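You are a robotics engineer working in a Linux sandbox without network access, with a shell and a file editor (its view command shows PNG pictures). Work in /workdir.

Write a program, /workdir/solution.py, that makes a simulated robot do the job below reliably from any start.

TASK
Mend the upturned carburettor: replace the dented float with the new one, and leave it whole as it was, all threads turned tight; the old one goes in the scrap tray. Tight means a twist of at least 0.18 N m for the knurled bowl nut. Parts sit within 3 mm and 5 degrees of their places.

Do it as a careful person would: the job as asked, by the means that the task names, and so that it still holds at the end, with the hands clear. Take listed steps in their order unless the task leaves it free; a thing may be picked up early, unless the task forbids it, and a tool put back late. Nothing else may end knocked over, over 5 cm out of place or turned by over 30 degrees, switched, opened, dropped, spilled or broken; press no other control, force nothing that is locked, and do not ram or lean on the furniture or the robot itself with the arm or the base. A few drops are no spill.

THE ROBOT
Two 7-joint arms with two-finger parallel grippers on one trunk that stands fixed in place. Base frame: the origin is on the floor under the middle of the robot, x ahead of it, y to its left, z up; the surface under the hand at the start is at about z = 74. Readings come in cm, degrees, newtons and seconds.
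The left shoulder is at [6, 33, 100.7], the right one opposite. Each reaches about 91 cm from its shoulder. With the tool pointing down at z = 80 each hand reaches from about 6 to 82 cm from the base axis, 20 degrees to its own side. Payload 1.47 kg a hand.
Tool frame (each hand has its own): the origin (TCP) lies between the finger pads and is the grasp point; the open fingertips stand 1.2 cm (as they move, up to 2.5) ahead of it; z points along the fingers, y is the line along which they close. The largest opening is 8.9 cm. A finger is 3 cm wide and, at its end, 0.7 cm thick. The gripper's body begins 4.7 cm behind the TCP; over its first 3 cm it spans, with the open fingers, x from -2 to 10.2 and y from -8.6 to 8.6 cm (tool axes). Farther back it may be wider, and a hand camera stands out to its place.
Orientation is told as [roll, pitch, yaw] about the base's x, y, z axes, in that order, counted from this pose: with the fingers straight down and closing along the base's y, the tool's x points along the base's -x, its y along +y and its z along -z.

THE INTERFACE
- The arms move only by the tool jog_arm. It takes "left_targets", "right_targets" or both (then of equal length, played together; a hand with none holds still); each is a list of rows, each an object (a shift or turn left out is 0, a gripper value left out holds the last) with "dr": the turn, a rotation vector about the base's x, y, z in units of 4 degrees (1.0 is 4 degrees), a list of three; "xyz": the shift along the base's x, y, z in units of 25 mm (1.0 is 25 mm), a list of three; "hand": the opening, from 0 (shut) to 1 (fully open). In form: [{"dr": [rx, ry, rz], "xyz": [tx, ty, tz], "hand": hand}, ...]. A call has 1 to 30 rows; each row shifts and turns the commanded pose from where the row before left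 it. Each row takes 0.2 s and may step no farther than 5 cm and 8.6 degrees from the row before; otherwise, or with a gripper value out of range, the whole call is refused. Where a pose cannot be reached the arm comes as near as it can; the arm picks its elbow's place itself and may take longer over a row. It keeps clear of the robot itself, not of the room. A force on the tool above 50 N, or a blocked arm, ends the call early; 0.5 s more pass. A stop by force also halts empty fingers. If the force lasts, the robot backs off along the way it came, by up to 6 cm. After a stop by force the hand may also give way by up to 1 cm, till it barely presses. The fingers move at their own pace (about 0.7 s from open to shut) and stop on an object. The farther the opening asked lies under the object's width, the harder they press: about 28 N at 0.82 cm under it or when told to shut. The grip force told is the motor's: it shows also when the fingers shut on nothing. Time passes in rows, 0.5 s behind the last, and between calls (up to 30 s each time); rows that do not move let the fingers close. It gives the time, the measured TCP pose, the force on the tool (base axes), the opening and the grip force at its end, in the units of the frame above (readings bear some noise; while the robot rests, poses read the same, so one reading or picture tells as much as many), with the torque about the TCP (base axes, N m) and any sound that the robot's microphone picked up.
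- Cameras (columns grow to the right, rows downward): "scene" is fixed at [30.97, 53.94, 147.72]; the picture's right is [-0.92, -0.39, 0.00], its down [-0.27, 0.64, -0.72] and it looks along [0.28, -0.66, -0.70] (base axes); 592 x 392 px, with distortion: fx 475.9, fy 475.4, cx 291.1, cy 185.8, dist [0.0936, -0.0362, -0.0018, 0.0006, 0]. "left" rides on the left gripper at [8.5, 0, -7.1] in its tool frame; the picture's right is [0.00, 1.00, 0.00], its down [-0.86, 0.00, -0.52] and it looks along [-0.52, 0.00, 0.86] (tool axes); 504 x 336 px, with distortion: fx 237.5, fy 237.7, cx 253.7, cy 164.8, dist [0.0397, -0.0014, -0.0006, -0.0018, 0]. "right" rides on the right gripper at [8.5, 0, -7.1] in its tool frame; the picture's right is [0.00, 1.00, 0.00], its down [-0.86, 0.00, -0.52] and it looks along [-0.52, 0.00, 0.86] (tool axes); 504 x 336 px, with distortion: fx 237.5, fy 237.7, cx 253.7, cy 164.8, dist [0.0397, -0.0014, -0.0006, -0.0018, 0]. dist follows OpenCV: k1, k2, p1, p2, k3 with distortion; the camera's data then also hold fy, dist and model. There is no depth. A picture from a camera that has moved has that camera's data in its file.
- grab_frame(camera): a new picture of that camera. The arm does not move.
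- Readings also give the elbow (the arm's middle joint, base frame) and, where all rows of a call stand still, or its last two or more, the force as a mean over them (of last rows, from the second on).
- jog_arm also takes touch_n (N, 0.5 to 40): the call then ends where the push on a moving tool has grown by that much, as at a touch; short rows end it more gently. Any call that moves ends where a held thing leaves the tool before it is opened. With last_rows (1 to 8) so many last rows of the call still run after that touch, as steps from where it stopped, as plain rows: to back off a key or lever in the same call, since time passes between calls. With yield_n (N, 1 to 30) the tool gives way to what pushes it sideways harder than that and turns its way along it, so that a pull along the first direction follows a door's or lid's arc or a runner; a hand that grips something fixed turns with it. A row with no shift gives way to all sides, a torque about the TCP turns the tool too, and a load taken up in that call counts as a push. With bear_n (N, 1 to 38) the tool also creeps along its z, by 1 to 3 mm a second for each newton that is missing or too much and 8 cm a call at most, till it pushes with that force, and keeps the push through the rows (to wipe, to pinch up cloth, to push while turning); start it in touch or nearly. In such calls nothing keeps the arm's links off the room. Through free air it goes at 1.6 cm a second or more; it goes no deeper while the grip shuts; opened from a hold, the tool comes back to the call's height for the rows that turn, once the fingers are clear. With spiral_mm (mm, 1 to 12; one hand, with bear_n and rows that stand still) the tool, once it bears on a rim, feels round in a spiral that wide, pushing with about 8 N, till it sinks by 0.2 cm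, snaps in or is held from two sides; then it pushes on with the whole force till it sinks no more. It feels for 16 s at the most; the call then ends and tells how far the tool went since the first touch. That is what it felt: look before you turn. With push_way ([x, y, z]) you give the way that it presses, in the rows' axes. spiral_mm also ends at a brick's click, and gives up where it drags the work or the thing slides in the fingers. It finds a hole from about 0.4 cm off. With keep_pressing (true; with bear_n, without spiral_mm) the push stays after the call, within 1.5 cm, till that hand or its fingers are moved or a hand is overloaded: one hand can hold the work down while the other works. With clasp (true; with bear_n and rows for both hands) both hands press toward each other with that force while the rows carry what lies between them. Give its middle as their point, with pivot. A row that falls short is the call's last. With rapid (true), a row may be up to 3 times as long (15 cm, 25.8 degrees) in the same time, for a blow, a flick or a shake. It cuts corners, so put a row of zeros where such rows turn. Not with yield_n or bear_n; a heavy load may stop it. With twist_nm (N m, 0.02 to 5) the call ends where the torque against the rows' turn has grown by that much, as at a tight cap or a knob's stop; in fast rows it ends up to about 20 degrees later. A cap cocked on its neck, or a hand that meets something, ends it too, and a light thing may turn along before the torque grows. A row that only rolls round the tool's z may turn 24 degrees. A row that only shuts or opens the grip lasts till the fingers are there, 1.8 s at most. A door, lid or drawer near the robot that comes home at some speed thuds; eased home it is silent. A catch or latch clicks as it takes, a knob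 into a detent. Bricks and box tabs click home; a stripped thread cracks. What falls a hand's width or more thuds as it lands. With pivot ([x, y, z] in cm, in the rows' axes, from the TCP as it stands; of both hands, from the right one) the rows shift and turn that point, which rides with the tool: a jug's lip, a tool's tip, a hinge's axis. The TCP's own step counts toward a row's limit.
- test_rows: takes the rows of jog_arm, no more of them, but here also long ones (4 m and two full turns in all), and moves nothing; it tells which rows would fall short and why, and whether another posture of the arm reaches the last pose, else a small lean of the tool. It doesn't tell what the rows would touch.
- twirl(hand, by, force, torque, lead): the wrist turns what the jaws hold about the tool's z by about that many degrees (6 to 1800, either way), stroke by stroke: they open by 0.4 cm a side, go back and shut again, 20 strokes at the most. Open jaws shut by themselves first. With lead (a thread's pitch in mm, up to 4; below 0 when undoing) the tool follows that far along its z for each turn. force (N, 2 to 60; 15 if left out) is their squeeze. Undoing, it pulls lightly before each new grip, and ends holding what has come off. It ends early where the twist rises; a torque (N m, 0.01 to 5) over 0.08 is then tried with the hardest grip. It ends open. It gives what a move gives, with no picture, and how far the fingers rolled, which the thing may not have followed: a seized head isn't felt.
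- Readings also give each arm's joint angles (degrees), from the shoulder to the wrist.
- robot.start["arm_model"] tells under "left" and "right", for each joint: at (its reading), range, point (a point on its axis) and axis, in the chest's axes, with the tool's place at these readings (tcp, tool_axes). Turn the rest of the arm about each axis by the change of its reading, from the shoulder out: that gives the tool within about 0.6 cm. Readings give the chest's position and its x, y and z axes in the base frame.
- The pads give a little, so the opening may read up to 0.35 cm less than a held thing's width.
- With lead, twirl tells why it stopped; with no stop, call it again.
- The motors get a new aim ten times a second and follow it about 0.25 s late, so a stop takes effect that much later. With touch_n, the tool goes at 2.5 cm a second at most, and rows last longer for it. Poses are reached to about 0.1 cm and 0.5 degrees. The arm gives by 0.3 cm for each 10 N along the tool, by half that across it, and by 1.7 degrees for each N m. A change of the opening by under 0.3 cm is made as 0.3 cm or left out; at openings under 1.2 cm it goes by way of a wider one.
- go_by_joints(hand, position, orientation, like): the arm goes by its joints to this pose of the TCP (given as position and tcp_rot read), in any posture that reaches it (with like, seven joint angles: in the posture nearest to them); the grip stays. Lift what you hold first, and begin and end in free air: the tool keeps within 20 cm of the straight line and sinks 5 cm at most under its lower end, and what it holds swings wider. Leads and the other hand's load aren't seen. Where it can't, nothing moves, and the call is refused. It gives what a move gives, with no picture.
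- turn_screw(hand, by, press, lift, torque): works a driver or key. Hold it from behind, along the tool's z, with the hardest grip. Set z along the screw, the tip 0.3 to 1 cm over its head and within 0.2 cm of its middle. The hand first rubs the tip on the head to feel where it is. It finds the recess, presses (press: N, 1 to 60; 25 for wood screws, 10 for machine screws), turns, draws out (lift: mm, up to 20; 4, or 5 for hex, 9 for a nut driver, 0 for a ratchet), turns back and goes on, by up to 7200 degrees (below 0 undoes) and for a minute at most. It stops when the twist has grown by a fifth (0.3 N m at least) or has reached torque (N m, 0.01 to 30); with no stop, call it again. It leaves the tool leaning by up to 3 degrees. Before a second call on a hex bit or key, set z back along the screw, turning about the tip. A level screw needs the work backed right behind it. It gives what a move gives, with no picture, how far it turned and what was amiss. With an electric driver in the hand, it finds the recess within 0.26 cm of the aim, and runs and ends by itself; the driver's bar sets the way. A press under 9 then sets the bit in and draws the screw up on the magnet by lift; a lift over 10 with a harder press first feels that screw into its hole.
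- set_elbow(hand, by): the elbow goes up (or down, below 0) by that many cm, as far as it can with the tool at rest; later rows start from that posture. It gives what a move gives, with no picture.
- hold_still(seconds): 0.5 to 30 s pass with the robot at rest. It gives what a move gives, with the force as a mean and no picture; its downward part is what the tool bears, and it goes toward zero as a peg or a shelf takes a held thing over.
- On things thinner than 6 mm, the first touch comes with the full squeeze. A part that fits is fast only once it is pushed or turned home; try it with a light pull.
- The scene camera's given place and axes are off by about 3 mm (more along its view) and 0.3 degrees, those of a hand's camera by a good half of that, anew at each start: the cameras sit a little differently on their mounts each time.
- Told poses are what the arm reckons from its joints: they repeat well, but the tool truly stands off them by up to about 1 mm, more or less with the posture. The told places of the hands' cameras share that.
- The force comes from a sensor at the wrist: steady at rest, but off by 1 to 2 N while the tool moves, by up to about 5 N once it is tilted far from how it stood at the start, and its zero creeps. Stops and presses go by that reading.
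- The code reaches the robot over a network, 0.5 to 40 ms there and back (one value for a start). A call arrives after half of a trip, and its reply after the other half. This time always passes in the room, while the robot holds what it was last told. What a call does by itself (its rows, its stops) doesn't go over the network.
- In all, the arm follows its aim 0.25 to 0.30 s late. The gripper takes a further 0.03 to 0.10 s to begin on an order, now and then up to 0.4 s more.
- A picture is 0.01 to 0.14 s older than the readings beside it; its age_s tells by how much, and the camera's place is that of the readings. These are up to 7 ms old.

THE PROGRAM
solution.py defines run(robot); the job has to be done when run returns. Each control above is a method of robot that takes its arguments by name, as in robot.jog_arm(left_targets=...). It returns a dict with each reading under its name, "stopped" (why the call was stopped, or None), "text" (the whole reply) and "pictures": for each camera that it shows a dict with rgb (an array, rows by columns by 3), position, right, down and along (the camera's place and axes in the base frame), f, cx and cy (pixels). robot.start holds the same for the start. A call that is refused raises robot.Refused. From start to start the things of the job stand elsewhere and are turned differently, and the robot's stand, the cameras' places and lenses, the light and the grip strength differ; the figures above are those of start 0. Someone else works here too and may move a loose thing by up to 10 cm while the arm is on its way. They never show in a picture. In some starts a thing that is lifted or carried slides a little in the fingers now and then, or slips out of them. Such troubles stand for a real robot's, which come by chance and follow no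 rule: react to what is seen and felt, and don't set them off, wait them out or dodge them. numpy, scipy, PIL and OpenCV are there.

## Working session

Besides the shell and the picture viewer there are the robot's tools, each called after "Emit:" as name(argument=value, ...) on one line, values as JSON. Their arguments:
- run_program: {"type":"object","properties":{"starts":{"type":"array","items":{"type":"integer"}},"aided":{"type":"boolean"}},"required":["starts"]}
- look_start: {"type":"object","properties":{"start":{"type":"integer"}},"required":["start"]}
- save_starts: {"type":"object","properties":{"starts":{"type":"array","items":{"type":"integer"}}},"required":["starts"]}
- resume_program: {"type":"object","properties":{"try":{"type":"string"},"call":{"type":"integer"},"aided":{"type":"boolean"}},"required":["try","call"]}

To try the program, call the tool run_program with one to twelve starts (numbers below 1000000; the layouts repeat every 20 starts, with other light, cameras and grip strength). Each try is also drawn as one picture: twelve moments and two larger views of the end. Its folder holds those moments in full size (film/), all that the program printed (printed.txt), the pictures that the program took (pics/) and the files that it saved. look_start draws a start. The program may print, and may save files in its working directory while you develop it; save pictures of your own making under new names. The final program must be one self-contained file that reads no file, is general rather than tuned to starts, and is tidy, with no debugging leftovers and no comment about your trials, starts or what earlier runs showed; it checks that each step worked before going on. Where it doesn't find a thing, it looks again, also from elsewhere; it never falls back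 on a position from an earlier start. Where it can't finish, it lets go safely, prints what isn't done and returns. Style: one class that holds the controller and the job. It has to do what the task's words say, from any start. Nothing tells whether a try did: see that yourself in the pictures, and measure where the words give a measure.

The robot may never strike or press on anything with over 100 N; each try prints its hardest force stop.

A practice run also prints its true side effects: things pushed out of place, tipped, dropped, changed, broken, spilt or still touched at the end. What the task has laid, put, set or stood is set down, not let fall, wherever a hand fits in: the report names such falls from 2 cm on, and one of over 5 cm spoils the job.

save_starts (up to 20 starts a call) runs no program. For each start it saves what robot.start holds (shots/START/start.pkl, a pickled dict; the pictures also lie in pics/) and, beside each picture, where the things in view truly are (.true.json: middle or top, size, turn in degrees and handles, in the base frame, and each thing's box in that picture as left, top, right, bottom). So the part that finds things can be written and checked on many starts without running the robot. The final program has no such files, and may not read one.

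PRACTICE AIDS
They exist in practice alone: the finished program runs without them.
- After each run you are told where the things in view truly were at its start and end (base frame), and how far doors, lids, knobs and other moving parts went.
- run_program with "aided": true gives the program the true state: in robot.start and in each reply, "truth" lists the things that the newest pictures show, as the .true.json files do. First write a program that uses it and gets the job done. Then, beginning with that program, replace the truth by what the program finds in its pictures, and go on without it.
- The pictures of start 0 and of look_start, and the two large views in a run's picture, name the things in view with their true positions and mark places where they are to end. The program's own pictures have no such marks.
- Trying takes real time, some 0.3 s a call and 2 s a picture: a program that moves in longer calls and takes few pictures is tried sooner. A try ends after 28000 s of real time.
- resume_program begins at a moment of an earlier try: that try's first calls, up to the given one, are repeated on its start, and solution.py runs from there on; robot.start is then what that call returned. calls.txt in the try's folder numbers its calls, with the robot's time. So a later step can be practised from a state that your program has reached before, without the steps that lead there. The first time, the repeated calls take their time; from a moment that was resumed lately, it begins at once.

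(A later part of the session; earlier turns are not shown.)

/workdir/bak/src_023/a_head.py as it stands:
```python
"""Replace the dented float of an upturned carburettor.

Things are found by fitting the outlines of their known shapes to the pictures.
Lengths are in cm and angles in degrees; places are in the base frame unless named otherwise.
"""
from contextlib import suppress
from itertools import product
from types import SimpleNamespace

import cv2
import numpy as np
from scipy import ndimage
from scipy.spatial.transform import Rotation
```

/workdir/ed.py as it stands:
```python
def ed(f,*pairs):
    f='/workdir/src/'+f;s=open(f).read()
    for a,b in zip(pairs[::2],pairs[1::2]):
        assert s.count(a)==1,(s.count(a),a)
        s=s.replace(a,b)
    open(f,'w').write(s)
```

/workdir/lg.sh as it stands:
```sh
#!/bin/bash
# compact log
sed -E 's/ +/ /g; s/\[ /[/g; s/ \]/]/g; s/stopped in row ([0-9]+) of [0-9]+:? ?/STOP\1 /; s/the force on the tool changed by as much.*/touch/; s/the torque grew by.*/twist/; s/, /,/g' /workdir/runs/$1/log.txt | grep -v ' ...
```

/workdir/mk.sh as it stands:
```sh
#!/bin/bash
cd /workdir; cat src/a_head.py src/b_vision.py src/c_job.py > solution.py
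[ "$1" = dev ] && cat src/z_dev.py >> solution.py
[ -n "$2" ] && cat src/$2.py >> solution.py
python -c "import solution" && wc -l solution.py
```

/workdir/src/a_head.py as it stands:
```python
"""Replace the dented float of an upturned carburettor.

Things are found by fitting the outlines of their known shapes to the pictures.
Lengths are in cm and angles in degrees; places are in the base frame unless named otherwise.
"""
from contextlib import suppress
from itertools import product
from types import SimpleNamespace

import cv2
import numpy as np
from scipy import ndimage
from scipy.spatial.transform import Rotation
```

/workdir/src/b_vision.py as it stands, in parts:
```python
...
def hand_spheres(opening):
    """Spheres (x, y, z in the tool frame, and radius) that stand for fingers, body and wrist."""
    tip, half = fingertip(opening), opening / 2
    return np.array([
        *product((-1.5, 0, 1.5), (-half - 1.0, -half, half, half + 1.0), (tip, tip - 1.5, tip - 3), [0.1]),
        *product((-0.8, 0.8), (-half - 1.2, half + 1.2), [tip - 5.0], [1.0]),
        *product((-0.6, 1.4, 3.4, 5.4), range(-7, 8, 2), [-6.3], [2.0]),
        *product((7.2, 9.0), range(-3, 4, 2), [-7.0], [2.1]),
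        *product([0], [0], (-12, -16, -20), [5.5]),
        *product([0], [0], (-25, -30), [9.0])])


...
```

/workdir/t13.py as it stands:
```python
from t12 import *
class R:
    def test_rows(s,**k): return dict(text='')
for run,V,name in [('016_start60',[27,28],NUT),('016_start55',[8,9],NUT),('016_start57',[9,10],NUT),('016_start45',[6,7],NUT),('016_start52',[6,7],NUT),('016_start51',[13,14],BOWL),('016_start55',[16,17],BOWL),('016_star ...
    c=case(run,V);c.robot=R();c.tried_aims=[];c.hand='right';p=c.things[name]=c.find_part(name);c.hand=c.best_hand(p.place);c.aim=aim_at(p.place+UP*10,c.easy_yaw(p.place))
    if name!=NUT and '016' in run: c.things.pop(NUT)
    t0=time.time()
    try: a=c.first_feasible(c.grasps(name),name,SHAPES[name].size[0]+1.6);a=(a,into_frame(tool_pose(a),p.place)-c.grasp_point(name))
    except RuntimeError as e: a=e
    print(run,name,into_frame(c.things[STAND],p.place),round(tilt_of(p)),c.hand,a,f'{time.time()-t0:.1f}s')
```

Emit:
run_program(starts=[76,83,84,85,86,87,88,89,90,91,92], aided=true)

```text
start 76: the program ran to its end; ended at 612 s after 320 calls; force stops 0; side effects: none; picture: runs/025_start76/film.png
truly, at the start (base frame, cm): upturned carburettor middle [55.6, -7.5, 82.2], turned -80.0 degrees; new float middle [59.4, -25.2, 76.9], turned -87.0 degrees; float bowl middle [55.6, -7.5, 85.8], turned -80.0 degrees; knurled bowl nut middle [55.6, -7.5, 88.3], turned -80.0 degrees; scrap tray top [53.7, 9.8, 76.2], turned -87.0 degrees; scrap tray middle [53.7, 9.8, 77.1], turned -87.0 degrees; carburettor board middle [55.3, -6.9, 74.9], turned -87.0 degrees
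truly, at the end (base frame, cm): upturned carburettor middle [55.6, -7.5, 82.2], turned -80.0 degrees; new float middle [55.7, -7.6, 85.5], turned -87.0 degrees; float bowl middle [55.7, -7.6, 85.8], turned -80.0 degrees; knurled bowl nut middle [55.6, -7.5, 88.3], turned -13.0 degrees; dented float middle [53.8, 9.9, 77.3], turned -84.0 degrees; scrap tray top [53.8, 9.9, 76.2], turned -87.0 degrees
Trying to take the nut off: the right hand was stopped or fell short
The carburettor is mended.

start 83: the program ran to its end; ended at 763 s after 388 calls; force stops 0; side effects: none; picture: runs/025_start83/film.png
truly, at the start (base frame, cm): upturned carburettor middle [60.6, -3.6, 82.2], turned -94.0 degrees; new float middle [72.1, -23.3, 76.9], turned -70.0 degrees; float bowl middle [60.6, -3.6, 85.8], turned -94.0 degrees; knurled bowl nut middle [60.6, -3.6, 88.3], turned -94.0 degrees; scrap tray top [57.8, 14.6, 76.2], turned -82.0 degrees; scrap tray middle [57.8, 14.6, 77.1], turned -82.0 degrees
truly, at the end (base frame, cm): upturned carburettor middle [60.7, -3.7, 82.2], turned -94.0 degrees; float bowl middle [60.7, -3.7, 85.8], turned -128.0 degrees; knurled bowl nut middle [60.7, -3.7, 88.3], turned 18.0 degrees; dented float middle [57.9, 14.6, 77.3], turned -99.0 degrees; scrap tray top [57.8, 14.6, 76.2], turned -82.0 degrees
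The carburettor is mended.

start 84: the program ran to its end; ended at 788 s after 413 calls; force stops 0; side effects: none; picture: runs/025_start84/film.png
truly, at the start (base frame, cm): upturned carburettor middle [52.9, -6.5, 82.2], turned -88.0 degrees; new float middle [51.1, -29.6, 76.0], turned 41.0 degrees; float bowl middle [52.9, -6.5, 85.8], turned -88.0 degrees; knurled bowl nut middle [52.9, -6.5, 88.3], turned -88.0 degrees; scrap tray top [53.1, 12.8, 76.2], turned -90.0 degrees; scrap tray middle [53.1, 12.8, 77.1], turned -90.0 degrees; carburettor board middle [53.5, -4.0, 74.9], turned -90.0 degrees; carburettor leaflet middle [83.3, 4.7, 87.3], turned -95.0 degrees
truly, at the end (base frame, cm): upturned carburettor middle [53.0, -6.5, 82.2], turned -88.0 degrees; new float middle [53.0, -6.5, 85.5], turned 47.0 degrees; float bowl middle [53.0, -6.5, 85.8], turned 81.0 degrees; knurled bowl nut middle [53.0, -6.5, 88.3], turned -87.0 degrees; dented float middle [53.2, 12.8, 77.3], turned -93.0 degrees; scrap tray top [53.1, 12.8, 76.2], turned -90.0 degrees; scrap tray middle [53.1, 12.8, 77.1], turned -90.0 degrees
Trying to fit the bowl: the fingers met something on the way to the bowl
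The carburettor is mended.

start 85: the program ran to its end; ended at 703 s after 371 calls; force stops 0; side effects: none; picture: runs/025_start85/film.png
truly, at the start (base frame, cm): upturned carburettor middle [53.1, 0.8, 82.2], turned -108.0 degrees; new float middle [55.5, -19.0, 76.1], turned -75.0 degrees; float bowl middle [53.1, 0.8, 85.8], turned -108.0 degrees; knurled bowl nut middle [53.1, 0.8, 88.3], turned -108.0 degrees; scrap tray top [54.6, 23.2, 76.2], turned -93.0 degrees; scrap tray middle [54.6, 23.2, 77.1], turned -93.0 degrees; carburettor board middle [54.1, 6.4, 74.9], turned -93.0 degrees
truly, at the end (base frame, cm): upturned carburettor middle [53.1, 0.7, 82.2], turned -108.0 degrees; float bowl middle [53.1, 0.7, 85.8], turned -150.0 degrees; knurled bowl nut middle [53.1, 0.7, 88.3], turned -115.0 degrees; dented float middle [54.7, 23.1, 77.3], turned -105.0 degrees; scrap tray top [54.6, 23.2, 76.2], turned -93.0 degrees; scrap tray middle [54.6, 23.2, 77.1], turned -93.0 degrees; yellow duster middle [60.9, -49.3, 76.2], its own corners [[66.8, -47.0, 74.5], [71.5, -53.4, 75.7], [55.9, -43.4, 78.3], [60.4, -40.3, 74.1]], 20% lying open
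The carburettor is mended.

start 86: the program ran to its end; ended at 606 s after 320 calls; force stops 0; side effects: none; picture: runs/025_start86/film.png
truly, at the start (base frame, cm): upturned carburettor middle [49.9, -2.7, 82.2], turned -100.0 degrees; new float middle [52.6, -23.4, 76.9], turned -156.0 degrees; float bowl middle [49.9, -2.7, 85.8], turned -100.0 degrees; knurled bowl nut middle [49.9, -2.7, 88.3], turned -100.0 degrees; scrap tray top [54.4, 16.7, 76.2], turned -102.0 degrees; carburettor board middle [51.5, 0.1, 74.9], turned -102.0 degrees; scrap tray middle [54.4, 16.7, 77.1], turned -102.0 degrees; carburettor leaflet middle [81.0, -13.8, 87.3], turned -97.0 degrees
truly, at the end (base frame, cm): upturned carburettor middle [49.9, -2.7, 82.2], turned -100.0 degrees; float bowl middle [49.9, -2.7, 85.8], turned -116.0 degrees; knurled bowl nut middle [49.9, -2.7, 88.3], turned 46.0 degrees; dented float middle [54.5, 16.7, 77.3], turned -105.0 degrees; scrap tray top [54.4, 16.7, 76.2], turned -102.0 degrees; scrap tray middle [54.4, 16.7, 77.1], turned -102.0 degrees
The carburettor is mended.

start 87: the program ran to its end; ended at 702 s after 364 calls; force stops 0; side effects: none; picture: runs/025_start87/film.png
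truly, at the start (base frame, cm): upturned carburettor middle [57.5, 0.0, 82.2], turned -81.0 degrees; new float middle [59.2, -15.2, 76.9], turned -90.0 degrees; float bowl middle [57.5, 0.0, 85.8], turned -81.0 degrees; knurled bowl nut middle [57.5, 0.0, 88.3], turned -81.0 degrees; scrap tray top [55.9, 20.2, 76.2], turned -90.0 degrees; scrap tray middle [55.9, 20.2, 77.1], turned -90.0 degrees
truly, at the end (base frame, cm): upturned carburettor middle [57.5, 0.0, 82.2], turned -81.0 degrees; float bowl middle [57.5, 0.0, 85.8], turned -166.0 degrees; knurled bowl nut middle [57.5, 0.0, 88.3], turned 71.0 degrees; dented float middle [56.0, 20.2, 77.3], turned -82.0 degrees; scrap tray top [55.9, 20.2, 76.2], turned -90.0 degrees; scrap tray middle [55.9, 20.2, 77.1], turned -90.0 degrees
The carburettor is mended.

start 88: the program ran to its end; ended at 656 s after 357 calls; force stops 0; side effects: none; picture: runs/025_start88/film.png
truly, at the start (base frame, cm): upturned carburettor middle [62.5, 1.0, 82.2], turned -98.0 degrees; new float middle [70.7, -25.0, 76.1], turned 61.0 degrees; float bowl middle [62.5, 1.0, 85.8], turned -98.0 degrees; knurled bowl nut middle [62.5, 1.0, 88.3], turned -98.0 degrees; scrap tray top [61.6, 17.3, 76.2], turned -95.0 degrees; scrap tray middle [61.6, 17.3, 77.1], turned -95.0 degrees; carburettor board middle [60.7, 0.5, 74.9], turned -95.0 degrees
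truly, at the end (base frame, cm): upturned carburettor middle [62.4, 1.0, 82.2], turned -98.0 degrees; float bowl middle [62.4, 1.0, 85.8], turned -106.0 degrees; knurled bowl nut middle [62.4, 1.0, 88.3], turned -36.0 degrees; dented float middle [61.7, 17.2, 77.3], turned -104.0 degrees; scrap tray top [61.6, 17.2, 76.2], turned -95.0 degrees
The carburettor is mended.

start 89: the program ran to its end; ended at 681 s after 357 calls; force stops 0; side effects: none; picture: runs/025_start89/film.png
truly, at the start (base frame, cm): upturned carburettor middle [62.2, 4.9, 82.2], turned -98.0 degrees; new float middle [66.0, -21.4, 76.9], turned -56.0 degrees; float bowl middle [62.2, 4.9, 85.8], turned -98.0 degrees; knurled bowl nut middle [62.2, 4.9, 88.3], turned -98.0 degrees; scrap tray top [62.9, 19.3, 76.2], turned -97.0 degrees; scrap tray middle [62.9, 19.3, 77.1], turned -97.0 degrees; carburettor board middle [61.4, 2.5, 74.9], turned -97.0 degrees
truly, at the end (base frame, cm): upturned carburettor middle [62.3, 4.9, 82.2], turned -98.0 degrees; float bowl middle [62.2, 4.8, 85.8], turned -20.0 degrees; knurled bowl nut middle [62.3, 4.9, 88.3], turned -53.0 degrees; dented float middle [63.0, 19.2, 77.3], turned -105.0 degrees; scrap tray top [62.9, 19.3, 76.2], turned -97.0 degrees
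Trying to take the bowl off: the bowl slipped out of the fingers
The carburettor is mended.

start 90: the program ran to its end; ended at 856 s after 444 calls; force stops 0; side effects: none; picture: runs/025_start90/film.png
truly, at the start (base frame, cm): upturned carburettor middle [58.0, -3.2, 82.2], turned -80.0 degrees; new float middle [62.5, -25.8, 76.1], turned 4.0 degrees; float bowl middle [58.0, -3.2, 85.8], turned -80.0 degrees; knurled bowl nut middle [58.0, -3.2, 88.3], turned -80.0 degrees; scrap tray top [57.6, 16.8, 76.2], turned -95.0 degrees; scrap tray middle [57.6, 16.8, 77.1], turned -95.0 degrees; carburettor board middle [56.6, 0.1, 74.9], turned -95.0 degrees
truly, at the end (base frame, cm): dented float middle [57.7, 16.9, 77.3], turned -83.0 degrees; scrap tray top [57.7, 16.8, 76.2], turned -95.0 degrees; yellow duster middle [60.9, -54.3, 76.2], its own corners [[66.8, -52.0, 74.5], [71.5, -58.4, 75.7], [55.9, -48.4, 78.3], [60.4, -45.3, 74.1]], 20% lying open; scrap tray middle [57.7, 16.8, 77.1], turned -95.0 degrees
Trying to fit the bowl: the bowl slipped out of the fingers
The carburettor is mended.

start 91: the program ran to its end; ended at 769 s after 413 calls; force stops 0; side effects: none; picture: runs/025_start91/film.png
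truly, at the start (base frame, cm): upturned carburettor middle [52.7, -7.3, 82.2], turned -97.0 degrees; new float middle [66.0, -24.1, 76.1], turned -148.0 degrees; float bowl middle [52.7, -7.3, 85.8], turned -97.0 degrees; knurled bowl nut middle [52.7, -7.3, 88.3], turned -97.0 degrees; scrap tray top [57.6, 8.5, 76.2], turned 88.0 degrees; scrap tray middle [57.6, 8.5, 77.1], turned 88.0 degrees; carburettor board middle [54.9, -0.2, 74.9], turned -90.0 degrees
truly, at the end (base frame, cm): upturned carburettor middle [52.7, -7.3, 82.2], turned -97.0 degrees; new float middle [52.7, -7.3, 85.5], turned -167.0 degrees; float bowl middle [52.7, -7.4, 85.8], turned 143.0 degrees; knurled bowl nut middle [52.7, -7.3, 88.3], turned -60.0 degrees; dented float middle [57.7, 8.5, 77.3], turned -108.0 degrees; scrap tray top [57.6, 8.5, 76.2], turned 88.0 degrees; yellow duster middle [60.9, -54.3, 76.2], its own corners [[66.8, -52.0, 74.5], [71.5, -58.4, 75.7], [55.9, -48.4, 78.3], [60.4, -45.3, 74.1]], 20% lying open
Trying to take the bowl off: something lies where the bowl was to go
Trying to fit the bowl: the bowl slipped out of the fingers
The carburettor is mended.

start 92: the program ran to its end; ended at 556 s after 288 calls; force stops 0; side effects: none; picture: runs/025_start92/film.png
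truly, at the start (base frame, cm): upturned carburettor middle [54.3, -12.6, 82.2], turned -82.0 degrees; new float middle [60.2, -25.4, 76.9], turned -86.0 degrees; float bowl middle [54.3, -12.6, 85.8], turned -82.0 degrees; knurled bowl nut middle [54.3, -12.6, 88.3], turned -82.0 degrees; scrap tray top [54.3, 9.6, 76.2], turned -86.0 degrees; scrap tray middle [54.3, 9.6, 77.1], turned -86.0 degrees; carburettor board middle [56.0, -7.1, 74.9], turned -86.0 degrees
truly, at the end (base frame, cm): upturned carburettor middle [54.3, -12.6, 82.2], turned -82.0 degrees; new float middle [54.4, -12.6, 85.5], turned -86.0 degrees; float bowl middle [54.3, -12.6, 85.8], turned -84.0 degrees; knurled bowl nut middle [54.3, -12.6, 88.3], turned 140.0 degrees; dented float middle [54.4, 9.8, 77.3], turned -84.0 degrees; scrap tray top [54.3, 9.6, 76.2], turned -86.0 degrees
Trying to take the nut off: the nut slipped out of the fingers
The carburettor is mended.
```

```bash
cd /workdir; echo 76; ./lg.sh 025_start76 | grep -B12 -m1 'let_go' | cut -c1-330; for s in 84 89 90 91 92; do echo == $s; ./lg.sh 025_start$s | grep -v can_follow | grep -B9 '^> let_go' | cut -c1-260; done
```

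```text
76
 J 161.4/379 r 8 {'touch_n': 5} [39.01 -8.43 76.94 0.2 -0.1 -23.4] F [0.1,0.2,0.4] M -0.01 w 4.17 0.0 j [4,13,31,141,-14,28,-109] e 128 
 J 162.4/381 r 1 [39. -8.45 76.92 0.2 -0.1 -23.4] F [0.1,0.1,0.6] M -0.01 w 2.52 25.0 j [4,13,31,141,-14,28,-109] e 128 
 J 164.8/387 r 9 {'touch_n': 7} [38.96 -8.52 80.33 0.2 -0.1 -23.4] F [0.1,0.0,-0.2] M -0.01 w 2.52 24.8 j [2,7,34,141,-7,33,-115] e 129 
 > can_follow [38.99 -8.47 94.6 0. 0. -23.36] [40.09 12.04 94.6 0. 63. -227.01] [43.13 8.78 79.51 0. 63. -227.01] [43.13 8.78 94.6 0. 63. -227.01] 
 < can_follow True
< first_feasible [43.13 8.78 79.51 0. 63. -227.01]
> carrying_height [43.13 8.78 79.51 0. 63. -227.01] 
 > can_follow [38.99 -8.47 85.28 0. 0. -23.36] [43.13 8.78 85.28 0. 63. -227.01] [43.13 8.78 79.51 0. 63. -227.01] 
 < can_follow True
< carrying_height 85.282
J 165.8/391 r 2 [38.95 -8.5 85.31 0.2 -0.1 -23.4] F [0.2,0.2,0.2] M -0.01 w 2.52 24.7 j [1,-2,35,139,1,42,-121] e 130 
J 172.0/406 r 27 [42.83 7.95 85.32 -0.4 60.1 -218.] F [0.1,0.1,-0.2] M -0.11 w 2.52 24.9 j [67,81,9,31,116,-95,-61] e 100 ['right hand out of reach,approached as far as the arm can: row 27 (row 27: joint 6 at its end (1 is at the shoulder); short by 0.7 cm and 8.0 degrees)']
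> let_go 
== 84
 < first_feasible [39.2 -20.89 76.49 0. 63. -24.35]
 J 417.8/832 r 30 [43.2 -22.86 94.63 0.3 63. -24.] F [-0.3,0.2,0.6] M -0.01 w 6.99 0.1 j [127,-71,-97,91,-14,113,-111] e 110 
 J 420.3/835 r 10 [43.21 -22.91 78.8 0.2 62.9 -24.1] F [-0.2,0.2,0.7] M 0.01 w 6.99 0.1 j [130,-82,-108,92,-27,103,-119] e 103 
 < find_part <[38.74 -20.72 75.8] ax[0. -0. -1.] m0.58 s1.73>
 < approach [39.2 -20.89 76.49 0. 63. -24.35]
 J 428.7/862 r 13 {'touch_n': 5} [40.03 -21.27 77. -0.2 62.5 -24.8] F [0.4,-0.3,2.7] M -0.02 w 6.99 0.1 j [127,-83,-109,101,-29,97,-117] e 103 stopped in row 13 (right hand): touch
 !! pick_up RuntimeError('the fingers met something on the way to the bowl')
 !! fetch RuntimeError('the fingers met something on the way to the bowl')
!! fit RuntimeError('the fingers met something on the way to the bowl')
> let_go 
== 89
 < find_part <[44.99 2.9 75.8] ax[0. 0. 1.] m0.69 s2.02>
 < approach [45. 2.91 76.59 0. 0. 52.34]
 J 252.3/537 l 13 {'touch_n': 5} [44.99 2.94 76.69 -0.1 0. 52.4] F [-0.1,0.3,0.2] M 0.0 w 6.99 0.1 j [-8,33,46,122,-37,41,-64] e 123 
 J 253.8/541 l 1 [44.99 2.96 76.66 0. 0. 52.4] F [-0.1,0.3,0.2] M 0.0 w 5.36 16.2 j [-8,33,46,122,-37,41,-64] e 123 
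 J 257.9/551 l 14 {'touch_n': 7} [44.98 2.92 82.25 0. 0. 52.4] F [0.0,0.5,-0.4] M 0.01 w 5.36 16.5 j [-13,26,53,121,-29,46,-69] e 126 
< first_feasible [46.15 -13.62 78.88 0. 63. 98.13]
> carrying_height [46.15 -13.62 78.88 0. 63. 98.13] 
< carrying_height 82.190
J 260.6/557 l 10 [46.12 -13.55 82.32 -0.2 62.8 97.7] F [0.3,-0.3,0.2] M -0.16 w 4.76 0.1 j [-21,69,65,128,-8,-17,-69] e 109 stopped in row 10 (left hand): the held thing left the tool; the commanded pose is now the measured one 
> let_go 
== 90
 J 470.7/981 r 10 [42.83 -3.58 79.45 -0.1 62.9 -74.2] F [0.0,-0.3,0.1] M 0.02 w 6.96 0.0 j [-18,32,35,128,65,51,-147] e 123 
 < find_part <[41.37 1.55 76.68] ax[0.28 -0.96 -0.01] m0.68 s2.20>
 < approach [41.6 0.84 77.05 0. 63. -74.02]
 J 476.6/994 r 13 {'touch_n': 5} [41.65 0.84 77.07 0. 62.9 -74.1] F [0.1,-0.4,0.2] M 0.03 w 6.96 0.1 j [-13,38,37,126,69,45,-150] e 121 
 J 477.8/997 r 1 [41.65 0.84 77.06 0. 62.9 -74.1] F [0.2,-0.4,0.2] M 0.04 w 5.36 22.0 j [-13,38,37,126,69,45,-150] e 121 
 J 480.9/1004 r 14 {'touch_n': 7} [41.68 0.75 82.74 0. 62.8 -73.9] F [-0.1,-0.5,0.0] M 0.0 w 4.76 0.1 j [-15,28,39,129,69,50,-143] e 125 stopped in row 14 (right hand): the held thing left the tool; the commanded pose is now the measured one 
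 !! pick_up RuntimeError('the bowl slipped out of the fingers')
 !! fetch RuntimeError('the bowl slipped out of the fingers')
!! fit RuntimeError('the bowl slipped out of the fingers')
> let_go 
== 91
 > carrying_height [38.5 -7.5 80.9 0. -0.1 -141.88] 
 < carrying_height 94.600
 J 214.1/471 r 1 [52.69 -7.34 94.56 -0.2 -0.1 -151.5] F [-0.3,0.2,-0.3] M 0.0 w 5.32 12.2 j [-14,19,49,104,-15,64,11] e 127 
 J 215.8/476 r 5 [38.49 -7.49 94.58 -0.1 0. -142.1] F [-0.2,-0.2,-0.6] M 0.0 w 5.32 12.2 j [-16,-15,51,130,14,60,-11] e 130 
 J 218.2/481 r 9 [38.54 -7.51 80.88 -0.1 0. -142.1] F [-0.1,-0.2,-0.2] M 0.0 w 5.32 12.1 j [-19,10,56,140,-14,35,10] e 129 
 J 219.9/485 r 6 {'touch_n': 4} [38.43 -7.52 78.81 -0.1 -0.1 -141.6] F [-0.3,-0.2,-0.6] M 0.0 w 5.32 12.2 j [-15,14,52,140,-20,33,15] e 128 stopped in row 6 (right hand): touch
 !! set_down RuntimeError('something lies where the bowl was to go')
 !! park RuntimeError('something lies where the bowl was to go')
!! set_aside RuntimeError('something lies where the bowl was to go')
> let_go 
--
 < approach [38.48 -7.28 76.59 0. 0. -261.62]
 J 521.1/1081 r 13 {'touch_n': 5} [38.51 -7.29 76.62 0.1 0. -261.7] F [0.1,-0.3,-0.3] M 0.0 w 6.96 0.0 j [-106,-15,146,140,18,29,107] e 128 
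 J 522.3/1083 r 1 [38.48 -7.28 76.62 -0.1 0. -261.7] F [0.3,-0.3,0.1] M 0.0 w 5.28 13.4 j [-106,-15,146,140,17,28,107] e 128 
 J 525.6/1090 r 14 {'touch_n': 7} [38.48 -7.32 82.23 -0.1 0. -261.7] F [0.0,-0.1,-0.4] M 0.0 w 5.28 14.2 j [-100,-5,139,140,5,37,116] e 130 
 > carrying_height [52.72 -7.36 94.6 0. 0. -261.62] 
 < carrying_height 94.600
 J 527.3/1093 r 5 [38.49 -7.3 94.53 -0.1 0.1 -261.8] F [-0.1,-0.1,0.4] M 0.0 w 4.83 0.0 j [-102,12,143,130,-8,59,127] e 130 stopped in row 5 (right hand): the held thing left the tool; the commanded pose is now the measured one ['heard: thud']
 !! fetch RuntimeError('the bowl slipped out of the fingers')
!! fit RuntimeError('the bowl slipped out of the fingers')
> let_go 
== 92
 < first_feasible [40.35 -12.42 76.88 0. 0. -29.08]
 J 160.6/385 r 11 [40.45 -12.38 94.65 0.1 0. -28.9] F [0.5,-0.5,0.5] M 0.01 w 4.08 0.1 j [-3,-14,32,133,9,59,-127] e 130 
 J 163.2/389 r 10 [40.41 -12.42 79.84 0.1 0.1 -29.2] F [0.2,-0.6,0.7] M 0.01 w 4.08 0.0 j [-3,6,33,143,-6,32,-116] e 129 
 < find_part <[40.33 -12.42 74.7] ax[0. 0. 1.] m0.83 s2.49>
 < approach [40.35 -12.42 76.88 0. 0. -29.08]
 J 169.5/402 r 8 {'touch_n': 5} [40.33 -12.44 76.93 -0.3 -0.2 -29.1] F [0.0,0.0,0.4] M 0.01 w 4.08 0.1 j [-4,12,34,143,-15,28,-109] e 128 
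 J 170.4/404 r 1 [40.32 -12.44 76.93 -0.3 -0.2 -29.1] F [0.2,-0.2,0.5] M 0.01 w 2.52 26.6 j [-4,12,34,143,-15,28,-109] e 128 
 J 172.8/409 r 9 {'touch_n': 7} [40.29 -12.39 80.32 -0.3 -0.2 -29.1] F [0.2,-0.3,0.3] M 0.0 w 1.48 0.0 j [-7,5,37,143,-6,33,-115] e 130 stopped in row 9 (right hand): the held thing left the tool; the commanded pose is now the measured one 
!! pick_up RuntimeError('the nut slipped out of the fingers')
> let_go 
```

```bash
cd /workdir; cat t12.py | head -40; ./mk.sh; timeout 550 python t13.py 2>&1 | cut -c1-220
```

```text
from off import *
import sys
TN = {NUT: 'knurled bowl nut', BOWL: 'float bowl', OLD_FLOAT: 'dented float', NEW_FLOAT: 'new float'}
def case(run,V):
    f=f'o/{run}_{V[0]}_{len(V)}.pkl'
    if os.path.exists(f): d=pickle.load(open(f,'rb'));c=CarburettorRepair.__new__(CarburettorRepair);c.__dict__=d;return c
    g=runviews(run);c=g.c;c.bare=np.zeros(GRID.shape[:2],bool);c.clutter=np.zeros(GRID.shape[:2]);c.aim=g(V[-1]).tcp
    c.things={k:pose_of(*p) for k,p in g.meta[V[-1]]['things'].items()}
    c.bare=bare_table([g(i) for i in range(V[0])]);c.take_in([g(i) for i in V]);pickle.dump(c.__dict__,open(f,'wb'));return c
def truth(c,name):
    t=[v.meta['truth'].get(TN[name]) for v in c.views];t=[x for x in t if x];return t[-1] if t else None
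def show(cases,out='v/a.png',detail=False):
    ims=[]
    for run,V,name in cases:
        c=case(run,V);t=truth(c,name);sh=SHAPES[name]
        if detail:
            def st(n,u,f=CarburettorRepair.settled):
                r=f(c,n,u);print('    up',u.place,f'{u.match:.2f} {u.support:.2f} ->',r and (r.place,round(tilt_of(r)),round(r.match,2),round(r.support,2)));return r
            c.settled=st
        p=c.find_part(name)
        print(run,V,name,t and (t['centre'],t['tilt']),p and (p.place,round(tilt_of(p)),round(p.match,2),round(p.support,2)))
        q=p or pose_of(t['centre'] if t else c.things[STAND].place)
        ims+=[cv2.resize(draw(v,[(sh,q)],z=3,box=int(v.focal[0]*sh.size[0]*1.0/np.linalg.norm(v.origin-q.place)),lab=l),(300,300)) for l in(0,1) for v in c.views[-2:]]
    mont(ims,out,4)
1183 solution.py
016_start60 nut [-1.58 -4.72  1.8 ] 0 right (array([  61.46,   -9.22,   80.58,    0.  ,    0.  , -230.79]), array([-1.1, -0. ,  0. ])) 0.5s
016_start55 nut [-2.94 -8.29 -0.1 ] 0 left (array([ 63.11,  10.37,  78.68,   0.  ,   0.  , 188.39]), array([0., 0., 0.])) 0.2s
016_start57 nut [28.15 -9.1  -1.23] 103 left (array([ 71.74,  28.74,  77.55,   0.  ,  54.  , 188.02]), array([-1.1,  0. ,  0. ])) 0.1s
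016_start45 nut [ 1.96  0.98 11.9 ] 58 right (array([ 52.73,   4.11,  90.26,   0.  , -36.  , -87.83]), array([ 0., -0.,  0.])) 0.0s
016_start52 nut [-1.6  -0.95 11.66] 0 right (array([ 55.49, -13.96,  90.44,   0.  ,   0.  , -38.96]), array([0., 0., 0.])) 0.2s
016_start51 bowl [ 0.83 -0.22 10.07] 25 right (array([  52.94,   -6.44,   87.47,    0.  ,    0.  , -117.84]), array([ 0.,  0., -0.])) 0.0s
016_start55 bowl [-0.67 -0.59 10.15] 24 left (array([ 56.09,  13.84,  87.5 ,   0.  , -18.  , 124.95]), array([-0.,  0., -0.])) 0.1s
016_start58 bowl [-1.2  -0.79 10.25] 31 right (array([ 58.24,   0.73,  87.55,   0.  ,  27.  , -57.18]), array([-0., -0.,  0.])) 0.0s
016_start46 bowl [ 0.21  0.83 10.11] 25 right (array([  48.85,   -2.31,   87.46,    0.  ,   18.  , -206.17]), array([ 0., -0., -0.])) 0.0s
016_start56 dented float [-2.64 -4.35  2.2 ] 0 right (array([  60.98,   -9.64,   80.71,    0.  ,    0.  , -201.48]), array([-0.73,  0.  ,  0.25])) 1.0s
016_start49 nut [ 0.83 -7.99 -0.1 ] 180 left (array([ 70.29,   4.72,  78.68,   0.  ,   0.  , 186.26]), array([0., 0., 0.])) 3.9s
022_start62 nut [7.15 4.58 0.61] 112 right (array([  54.2 ,   11.17,   79.53,    0.  ,   54.  , -293.79]), array([-1.1 ,  0.  ,  0.25])) 0.7s
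022_start66 bowl [-0.04  0.1  10.22] 0 right (array([  49.89,   -2.9 ,   87.61,    0.  ,    0.  , -145.56]), array([ 0.,  0., -0.])) 0.2s
022_start67 nut [-7.73  0.18 -0.1 ] 0 right (array([  58.66,   -8.41,   78.68,    0.  ,    0.  , -259.27]), array([-0.73,  0.  ,  0.  ])) 0.4s
022_start68 nut [ 9.54 -0.92  0.45] 66 left (array([ 64.64,   9.34,  79.34,   0.  ,   9.  , 267.16]), array([0.73, 0.  , 0.25])) 0.5s
022_start71 dented float [-1.24 10.12 -0.5 ] 91 right (array([  41.48,   -7.38,   77.27,    0.  ,   45.  , -182.34]), array([ 0., -0.,  0.])) 0.3s
```

```bash
cd /workdir; grep -n " 42[0-9]\.[0-9] s" runs/025_start84/calls.txt; ./lg.sh 025_start84 | grep -v can_follow | grep -A42 -m1 '^> let_go' | cut -c1-220
```

```text
227:227 420.3 s jog_arm
228:228 420.3 s grab_frame
229:229 428.7 s jog_arm
> let_go 
 J 430.9/868 r 8 [40.03 -21.26 77.01 -0.2 62.5 -24.9] F [0.2,-0.4,2.6] M -0.04 w 6.99 0.1 j [127,-83,-109,101,-29,97,-117] e 103 
 J 431.8/871 r 1 [39.96 -21.26 77.05 -0.5 62.7 -25.1] F [0.8,0.1,2.4] M 0.02 w 8.0 0.1 j [127,-83,-109,101,-29,97,-117] e 103 
 J 434.8/876 r 12 [39.95 -21.26 94.64 -0.5 62.9 -25.2] F [-0.1,0.3,0.5] M 0.01 w 8.0 0.0 j [122,-72,-94,101,-14,108,-107] e 110 
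> fit bowl 
 > fetch bowl carburettor 
 > locate carburettor [38.71 -20.67 75.8] 
 > rest 
 J 435.6/877 r 1 [39.94 -21.27 94.59 -0.6 63. -25.2] F [0.1,0.2,0.6] M 0.01 w 8.0 0.1 j [122,-72,-94,101,-14,108,-107] e 110 
 J 440.7/886 r 23 [32.77 -39.83 106.07 0. 0.7 -194.6] F [-0.3,0.3,0.9] M -0.01 w 8.0 0.0 j [10,-43,-16,136,-11,85,13] e 126 
 J 444.5/892 r 16 [52.94 -6.39 94.61 -0.1 -0.1 -240.4] F [-0.3,-0.1,0.5] M -0.02 w 8.87 0.0 j [19,14,12,103,-3,63,92] e 128 
 J 447.3/897 r 11 [52.94 -6.37 94.66 -0.2 -0.1 -60.4] F [-0.2,0.1,0.7] M -0.01 w 8.87 0.1 j [2,16,30,102,-9,64,-84] e 127 
 LOC carburettor <[52.95 -6.41 76.6] ax[0. 0. 1.] m0.72 s1.45> tilt 0 err [-0.05 0.09 -5.6] true tilt 0 stand <[52.95 -6.41 76.6] ax[0. 0. 1.] m0.72 s1.45>
 > locate bowl [52.95 -6.41 76.6] 
 J 450.4/904 r 9 [38.78 -20.68 94.54 0.3 0.2 -69.4] F [-0.1,0.3,0.5] M -0.02 w 8.87 0.0 j [-3,-24,22,142,10,60,-99] e 130 
 J 453.3/910 r 11 [38.7 -20.66 94.63 -0.1 0. -249.4] F [-0.1,0.0,0.6] M -0.02 w 8.87 0.0 j [-38,-37,51,141,31,68,64] e 126 
 < find_part <[38.67 -20.67 75.8] ax[0. -0. -1.] m0.58 s1.20>
 LOC bowl <[38.67 -20.67 75.8] ax[0. -0. -1.] m0.58 s1.20> tilt 180 err [0.07 0.03 0.] true tilt 180 stand <[52.95 -6.41 76.6] ax[0. 0. 1.] m0.72 s1.45>
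 > pick_up bowl 
 > approach bowl 
 < first_feasible [38.35 -20.23 76.49 0. 63. -234.32]
 J 460.2/927 r 9 [35.72 -16.6 94.58 0.4 63. -233.9] F [-0.4,0.2,0.8] M 0.01 w 6.99 0.0 j [-26,-58,83,144,-5,60,100] e 117 
 J 462.7/930 r 10 [35.69 -16.54 78.85 0.4 62.8 -233.9] F [-0.2,0.2,0.8] M -0.01 w 6.99 0.1 j [-45,-58,113,144,-1,45,118] e 114 
 < find_part <[38.64 -20.63 75.8] ax[0. -0. -1.] m0.58 s1.69>
 < approach [38.35 -20.23 76.49 0. 63. -234.32]
 J 470.5/946 r 13 {'touch_n': 5} [38.33 -20.19 76.55 -0.4 63.1 -234.6] F [-0.6,0.5,0.7] M 0.0 w 6.99 0.0 j [-52,-62,117,146,0,36,118] e 112 
 J 471.7/948 r 1 [38.34 -20.19 76.56 -0.3 63.1 -234.5] F [-0.4,0.3,0.9] M 0.01 w 5.32 13.4 j [-52,-62,117,146,0,36,118] e 112 
 J 475.0/955 r 14 {'touch_n': 7} [38.28 -20.16 82.17 -0.4 63.1 -234.6] F [-0.6,0.3,0.1] M 0.02 w 5.32 13.6 j [-45,-58,106,149,-4,40,114] e 115 
 > park 
 > set_down [15] 
 < first_feasible [37.15 -7.32 77.68 0. -36. -259.47]
 > carrying_height [37.15 -7.32 81.68 0. -36. -259.47] 
 < carrying_height 82.086
 J 478.7/965 r 15 [37.17 -7.29 81.73 0.3 -35.9 -259.8] F [-0.1,0.1,0.3] M -0.02 w 5.32 14.1 j [-38,5,66,147,60,35,55] e 130 
 J 480.5/970 r 6 {'touch_n': 4} [37.14 -7.25 78.85 -0.2 -35.8 -259.5] F [-0.4,0.1,0.4] M -0.05 w 5.32 13.6 j [-34,15,63,148,57,25,54] e 128 
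 J 483.1/975 r 29 {'touch_n': 2} [37.16 -7.29 77.32 -0.2 -35.8 -259.5] F [-0.2,0.0,1.1] M -0.04 w 5.32 14.2 j [-32,20,60,148,56,21,52] e 127 stopped in row 11 (right hand): touch
 J 484.1/977 r 1 [37.16 -7.28 77.32 -0.3 -35.8 -259.5] F [-0.3,0.3,0.9] M -0.04 w 6.44 0.0 j [-32,20,60,148,56,21,52] e 127 
 J 485.4/979 r 4 [37.57 -9.94 81.03 -0.2 -35.7 -259.5] F [-0.3,0.4,0.7] M -0.04 w 6.44 0.0 j [-40,4,64,148,59,36,51] e 130 
 > locate carburettor [37.01 -6.47 76.86] 
 J 487.1/982 r 5 [37.61 -9.86 94.59 -0.4 -35.8 -259.4] F [-0.1,0.8,1.0] M -0.02 w 6.44 0.1 j [-37,-28,50,142,61,73,60] e 128 
 J 489.6/985 r 8 [52.94 -6.38 94.56 -0.2 -0.1 -240.4] F [-0.3,0.0,0.8] M -0.01 w 8.87 0.0 j [-21,24,59,102,-23,66,106] e 126 
 J 492.4/989 r 11 [52.91 -6.4 94.64 0.1 0.1 -60.5] F [-0.3,0.0,0.8] M -0.02 w 8.87 0.0 j [-33,52,88,99,-52,83,-57] e 119 
 LOC carburettor <[53.02 -6.4 76.6] ax[0. 0. 1.] m0.69 s1.40> tilt 0 err [0.02 0.1 -5.6] true tilt 0 stand <[53.02 -6.4 76.6] ax[0. 0. 1.] m0.69 s1.40>
```

```bash
cd /workdir; cat > solution.py <<'EOF'
def run(robot):
    r = robot.hold_still(seconds=1)
    print({k: v for k, v in r.items() if k.startswith('right')})
    robot.grab_frame(camera='scene')
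    robot.grab_frame(camera='left')
    r = robot.jog_arm(right_targets=[{'xyz': [0, 0, -0.04]}] * 2 + [{}] * 4)
    print({k: v for k, v in r.items() if k.startswith('right')})
    r = robot.jog_arm(right_targets=[{'xyz': [0, 0, 0.3]}] * 2 + [{}] * 4)
    print({k: v for k, v in r.items() if k.startswith('right')})
EOF
```

```text
(no output)
```

Emit:
resume_program(try="025_start84", call=229, aided=true)

```text
start 84: the program ran to its end; ended at 434 s after 5 calls; force stops 0; side effects: none; picture: runs/026_start84/film.png
truly, at the start (base frame, cm): upturned carburettor middle [52.9, -6.5, 82.2], turned -88.0 degrees; new float middle [51.1, -29.6, 76.0], turned 41.0 degrees; float bowl middle [52.9, -6.5, 85.8], turned -88.0 degrees; knurled bowl nut middle [52.9, -6.5, 88.3], turned -88.0 degrees; scrap tray top [53.1, 12.8, 76.2], turned -90.0 degrees; scrap tray middle [53.1, 12.8, 77.1], turned -90.0 degrees; carburettor board middle [53.5, -4.0, 74.9], turned -90.0 degrees; carburettor leaflet middle [83.3, 4.7, 87.3], turned -95.0 degrees
truly, at the end (base frame, cm): upturned carburettor middle [53.0, -6.5, 82.2], turned -88.0 degrees; new float middle [53.0, -6.5, 85.5], turned 47.0 degrees; float bowl middle [38.6, -20.7, 75.8], turned -45.0 degrees; knurled bowl nut middle [46.2, 0.1, 76.5], turned -75.0 degrees; dented float middle [53.2, 12.8, 77.3], turned -93.0 degrees; scrap tray top [53.1, 12.8, 76.2], turned -90.0 degrees; carburettor board middle [53.5, -4.0, 74.9], turned -90.0 degrees; scrap tray middle [53.1, 12.8, 77.1], turned -90.0 degrees; yellow duster middle [60.9, -59.3, 76.2], its own corners [[66.8, -57.0, 74.5], [71.5, -63.4, 75.7], [55.9, -53.4, 78.3], [60.5, -50.3, 74.1]], 20% lying open
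{'right_position': [40.01, -21.24, 77.02], 'right_tcp_rot': [-0.2, 62.5, -24.9], 'right_wrist_force': [0.3, -0.5, 2.5], 'right_mean force': [0.15, -0.47, 2.62], 'right_moment': [-0.09, -0.25, -0.05], 'right_width': 6.99, 'right_finger_force': 0.0, 'right_joint angles': [126.6, -82.7, -109.1, 100.8, -28.9, 97.2, -117.0], 'right_elbow': [27.52, -53.51, 102.7]}
{'right_position': [40.01, -21.25, 76.93], 'right_tcp_rot': [0.1, 62.1, -24.7], 'right_wrist_force': [0.4, -0.7, 4.8], 'right_mean force': [0.33, -0.7, 4.86], 'right_moment': [-0.17, -0.48, -0.07], 'right_width': 6.99, 'right_finger_force': 0.1, 'right_joint angles': [126.4, -82.6, -109.0, 101.2, -29.2, 96.8, -117.0], 'right_elbow': [27.41, -53.6, 102.8], "right joints allow a turn about the tool's z of": [330.0, -70.0]}
{'right_position': [39.92, -21.23, 78.24], 'right_tcp_rot': [-0.3, 62.9, -24.8], 'right_wrist_force': [-0.1, 0.1, 0.6], 'right_mean force': [-0.06, 0.06, 0.74], 'right_moment': [-0.03, -0.09, -0.02], 'right_width': 6.99, 'right_finger_force': 0.1, 'right_joint angles': [126.2, -82.0, -108.0, 101.2, -27.8, 98.0, -116.2], 'right_elbow': [27.29, -53.57, 103.11], "right joints allow a turn about the tool's z of": [330.0, -80.0]}
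```

```bash
cd /workdir; python - <<'EOF'
from ed import ed
ed('b_vision.py','''        *product([0], [0], (-12, -16, -20), [5.5]),''','''        *product([-3.8], (-1.5, 1.5), [-9.5], [2.3]),
        *product([0], [0], (-12, -16, -20), [5.7]),''')
EOF
./mk.sh; timeout 550 python t13.py 2>&1 | cut -c1-220; python -m pyflakes solution.py; python -m pycodestyle --max-line-length=120 solution.py 2>&1 | head; awk 'length>118' solution.py; for n in $(grep -oP '^\s*def \K\w+|^[A-Z_]+(?= =)' solution.py); do c=$(grep -cw $n solution.py); [ $c -lt 2 ] && echo unused $n; done
```

```text
1184 solution.py
016_start60 nut [-1.58 -4.72  1.8 ] 0 right (array([  61.46,   -9.22,   80.83,    0.  ,    0.  , -230.79]), array([-1.1 , -0.  ,  0.25])) 0.9s
016_start55 nut [-2.94 -8.29 -0.1 ] 0 left (array([ 63.11,  10.37,  78.68,   0.  ,   0.  , 188.39]), array([0., 0., 0.])) 0.2s
016_start57 nut [28.15 -9.1  -1.23] 103 left (array([ 71.83,  28.76,  77.43,   0.  ,  45.  , 188.02]), array([-0.73, -0.  , -0.  ])) 0.1s
016_start45 nut [ 1.96  0.98 11.9 ] 58 right (array([ 52.73,   4.11,  90.26,   0.  , -36.  , -87.83]), array([ 0., -0.,  0.])) 0.0s
016_start52 nut [-1.6  -0.95 11.66] 0 right (array([ 55.49, -13.96,  90.44,   0.  ,   0.  , -38.96]), array([0., 0., 0.])) 0.2s
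016_start51 bowl [ 0.83 -0.22 10.07] 25 right (array([  52.94,   -6.44,   87.47,    0.  ,    0.  , -117.84]), array([ 0.,  0., -0.])) 0.1s
016_start55 bowl [-0.67 -0.59 10.15] 24 left (array([ 56.09,  13.84,  87.5 ,   0.  , -18.  , 124.95]), array([-0.,  0., -0.])) 0.0s
016_start58 bowl [-1.2  -0.79 10.25] 31 right (array([ 58.24,   0.73,  87.55,   0.  ,  27.  , -57.18]), array([-0., -0.,  0.])) 0.0s
016_start46 bowl [ 0.21  0.83 10.11] 25 right (array([  48.85,   -2.31,   87.46,    0.  ,   18.  , -206.17]), array([ 0., -0., -0.])) 0.0s
016_start56 dented float [-2.64 -4.35  2.2 ] 0 right (array([  60.98,   -9.64,   80.71,    0.  ,    0.  , -201.48]), array([-0.73,  0.  ,  0.25])) 0.4s
016_start49 nut [ 0.83 -7.99 -0.1 ] 180 left (array([ 71.38,   4.84,  78.68,   0.  ,   0.  , 186.26]), array([-1.1, -0. ,  0. ])) 1.7s
022_start62 nut [7.15 4.58 0.61] 112 right (array([  54.2 ,   11.17,   79.53,    0.  ,   54.  , -293.79]), array([-1.1 ,  0.  ,  0.25])) 0.6s
022_start66 bowl [-0.04  0.1  10.22] 0 right (array([  49.89,   -2.9 ,   87.61,    0.  ,    0.  , -145.56]), array([ 0.,  0., -0.])) 0.2s
022_start67 nut [-7.73  0.18 -0.1 ] 0 right (array([  58.73,   -8.77,   78.93,    0.  ,    0.  , -259.27]), array([-1.1 , -0.  ,  0.25])) 0.7s
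022_start68 nut [ 9.54 -0.92  0.45] 66 left (array([ 64.66,   9.71,  79.24,   0.  ,   0.  , 267.16]), array([0.73, 0.  , 0.  ])) 0.5s
022_start71 dented float [-1.24 10.12 -0.5 ] 91 right (array([  41.48,   -7.38,   77.27,    0.  ,   45.  , -182.34]), array([ 0., -0.,  0.])) 0.3s
python3.13: No module named pycodestyle
unused __init__
python3.13: No module named pyflakes
```

```bash
cd /workdir; python - <<'EOF'
from ed import ed
ed('b_vision.py','(-12, -16, -20), [5.7]','(-12, -16, -20), [5.5]')
EOF
./mk.sh; ls runs/025_start86/pics | grep png | head -40 | tr '\n' ' '; python - <<'EOF'
import cv2,glob,numpy as np
fs=sorted(glob.glob('/workdir/runs/025_start86/pics/*.png'))
ims=[cv2.resize(cv2.imread(f),(504,336)) for f in fs[-21:-9]]
cv2.imwrite('/workdir/v/a.png',np.vstack([np.hstack(ims[i:i+3]) for i in range(0,12,3)]))
EOF
```

```text
1184 solution.py
000_left.png 000_right.png 000_scene.png 009_right.png 011_right.png 015_right.png 095_right.png 097_right.png 102_right.png 123_right.png 125_right.png 128_right.png 146_left.png 148_left.png 150_left.png 152_left.png 156_left.png 162_left.png 173_left.png 175_left.png 180_right.png 182_right.png 189_right.png 191_right.png 196_right.png 202_right.png 217_right.png 219_right.png 221_right.png 224_right.png 228_right.png 234_right.png 246_right.png 248_right.png 251_right.png 253_right.png 257_right.png 276_right.png 278_right.png 280_right.png 
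```

View /workdir/v/a.png

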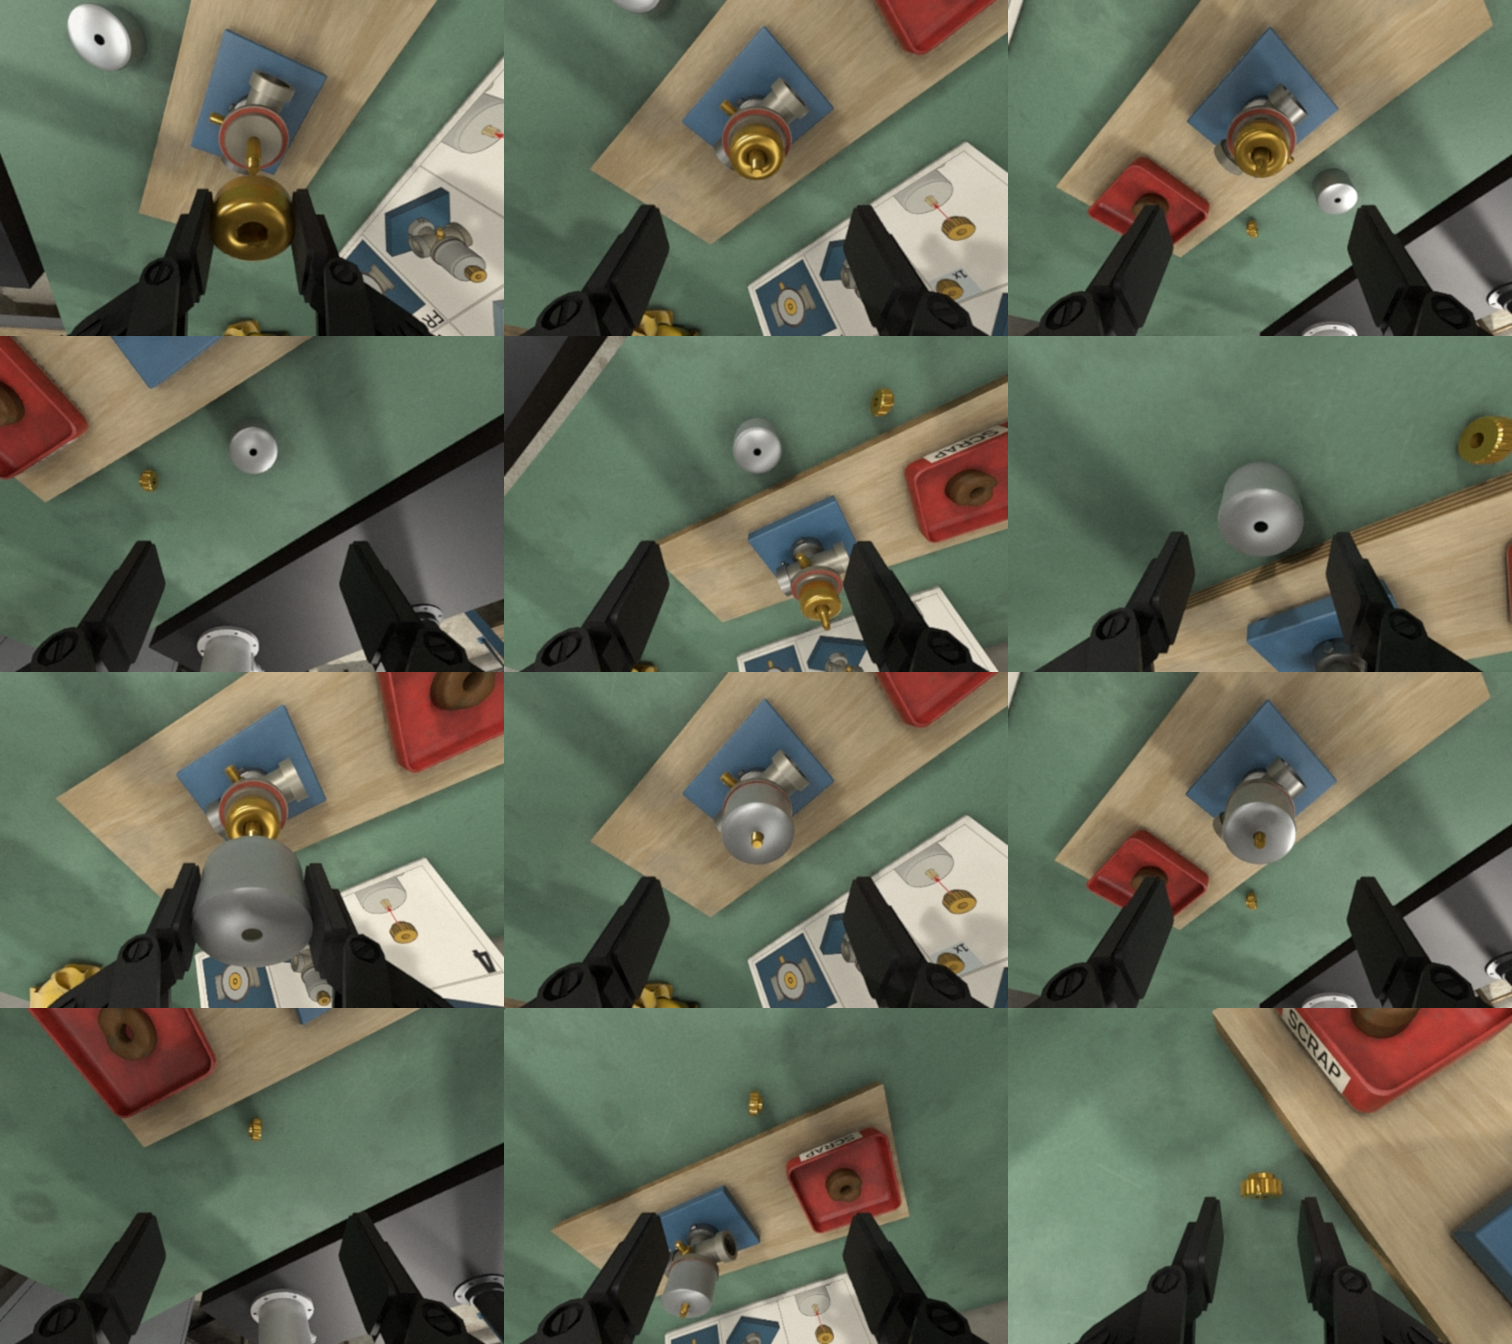

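```bash
cd /workdir; ./mk.sh; grep -n "truth\|pickle\|open(\|Dev" solution.py; md5sum solution.py; cp solution.py solution_027.py
```

```text
1184 solution.py
5eca12cd207649ff645c8b895b71fd0f  solution.py
```

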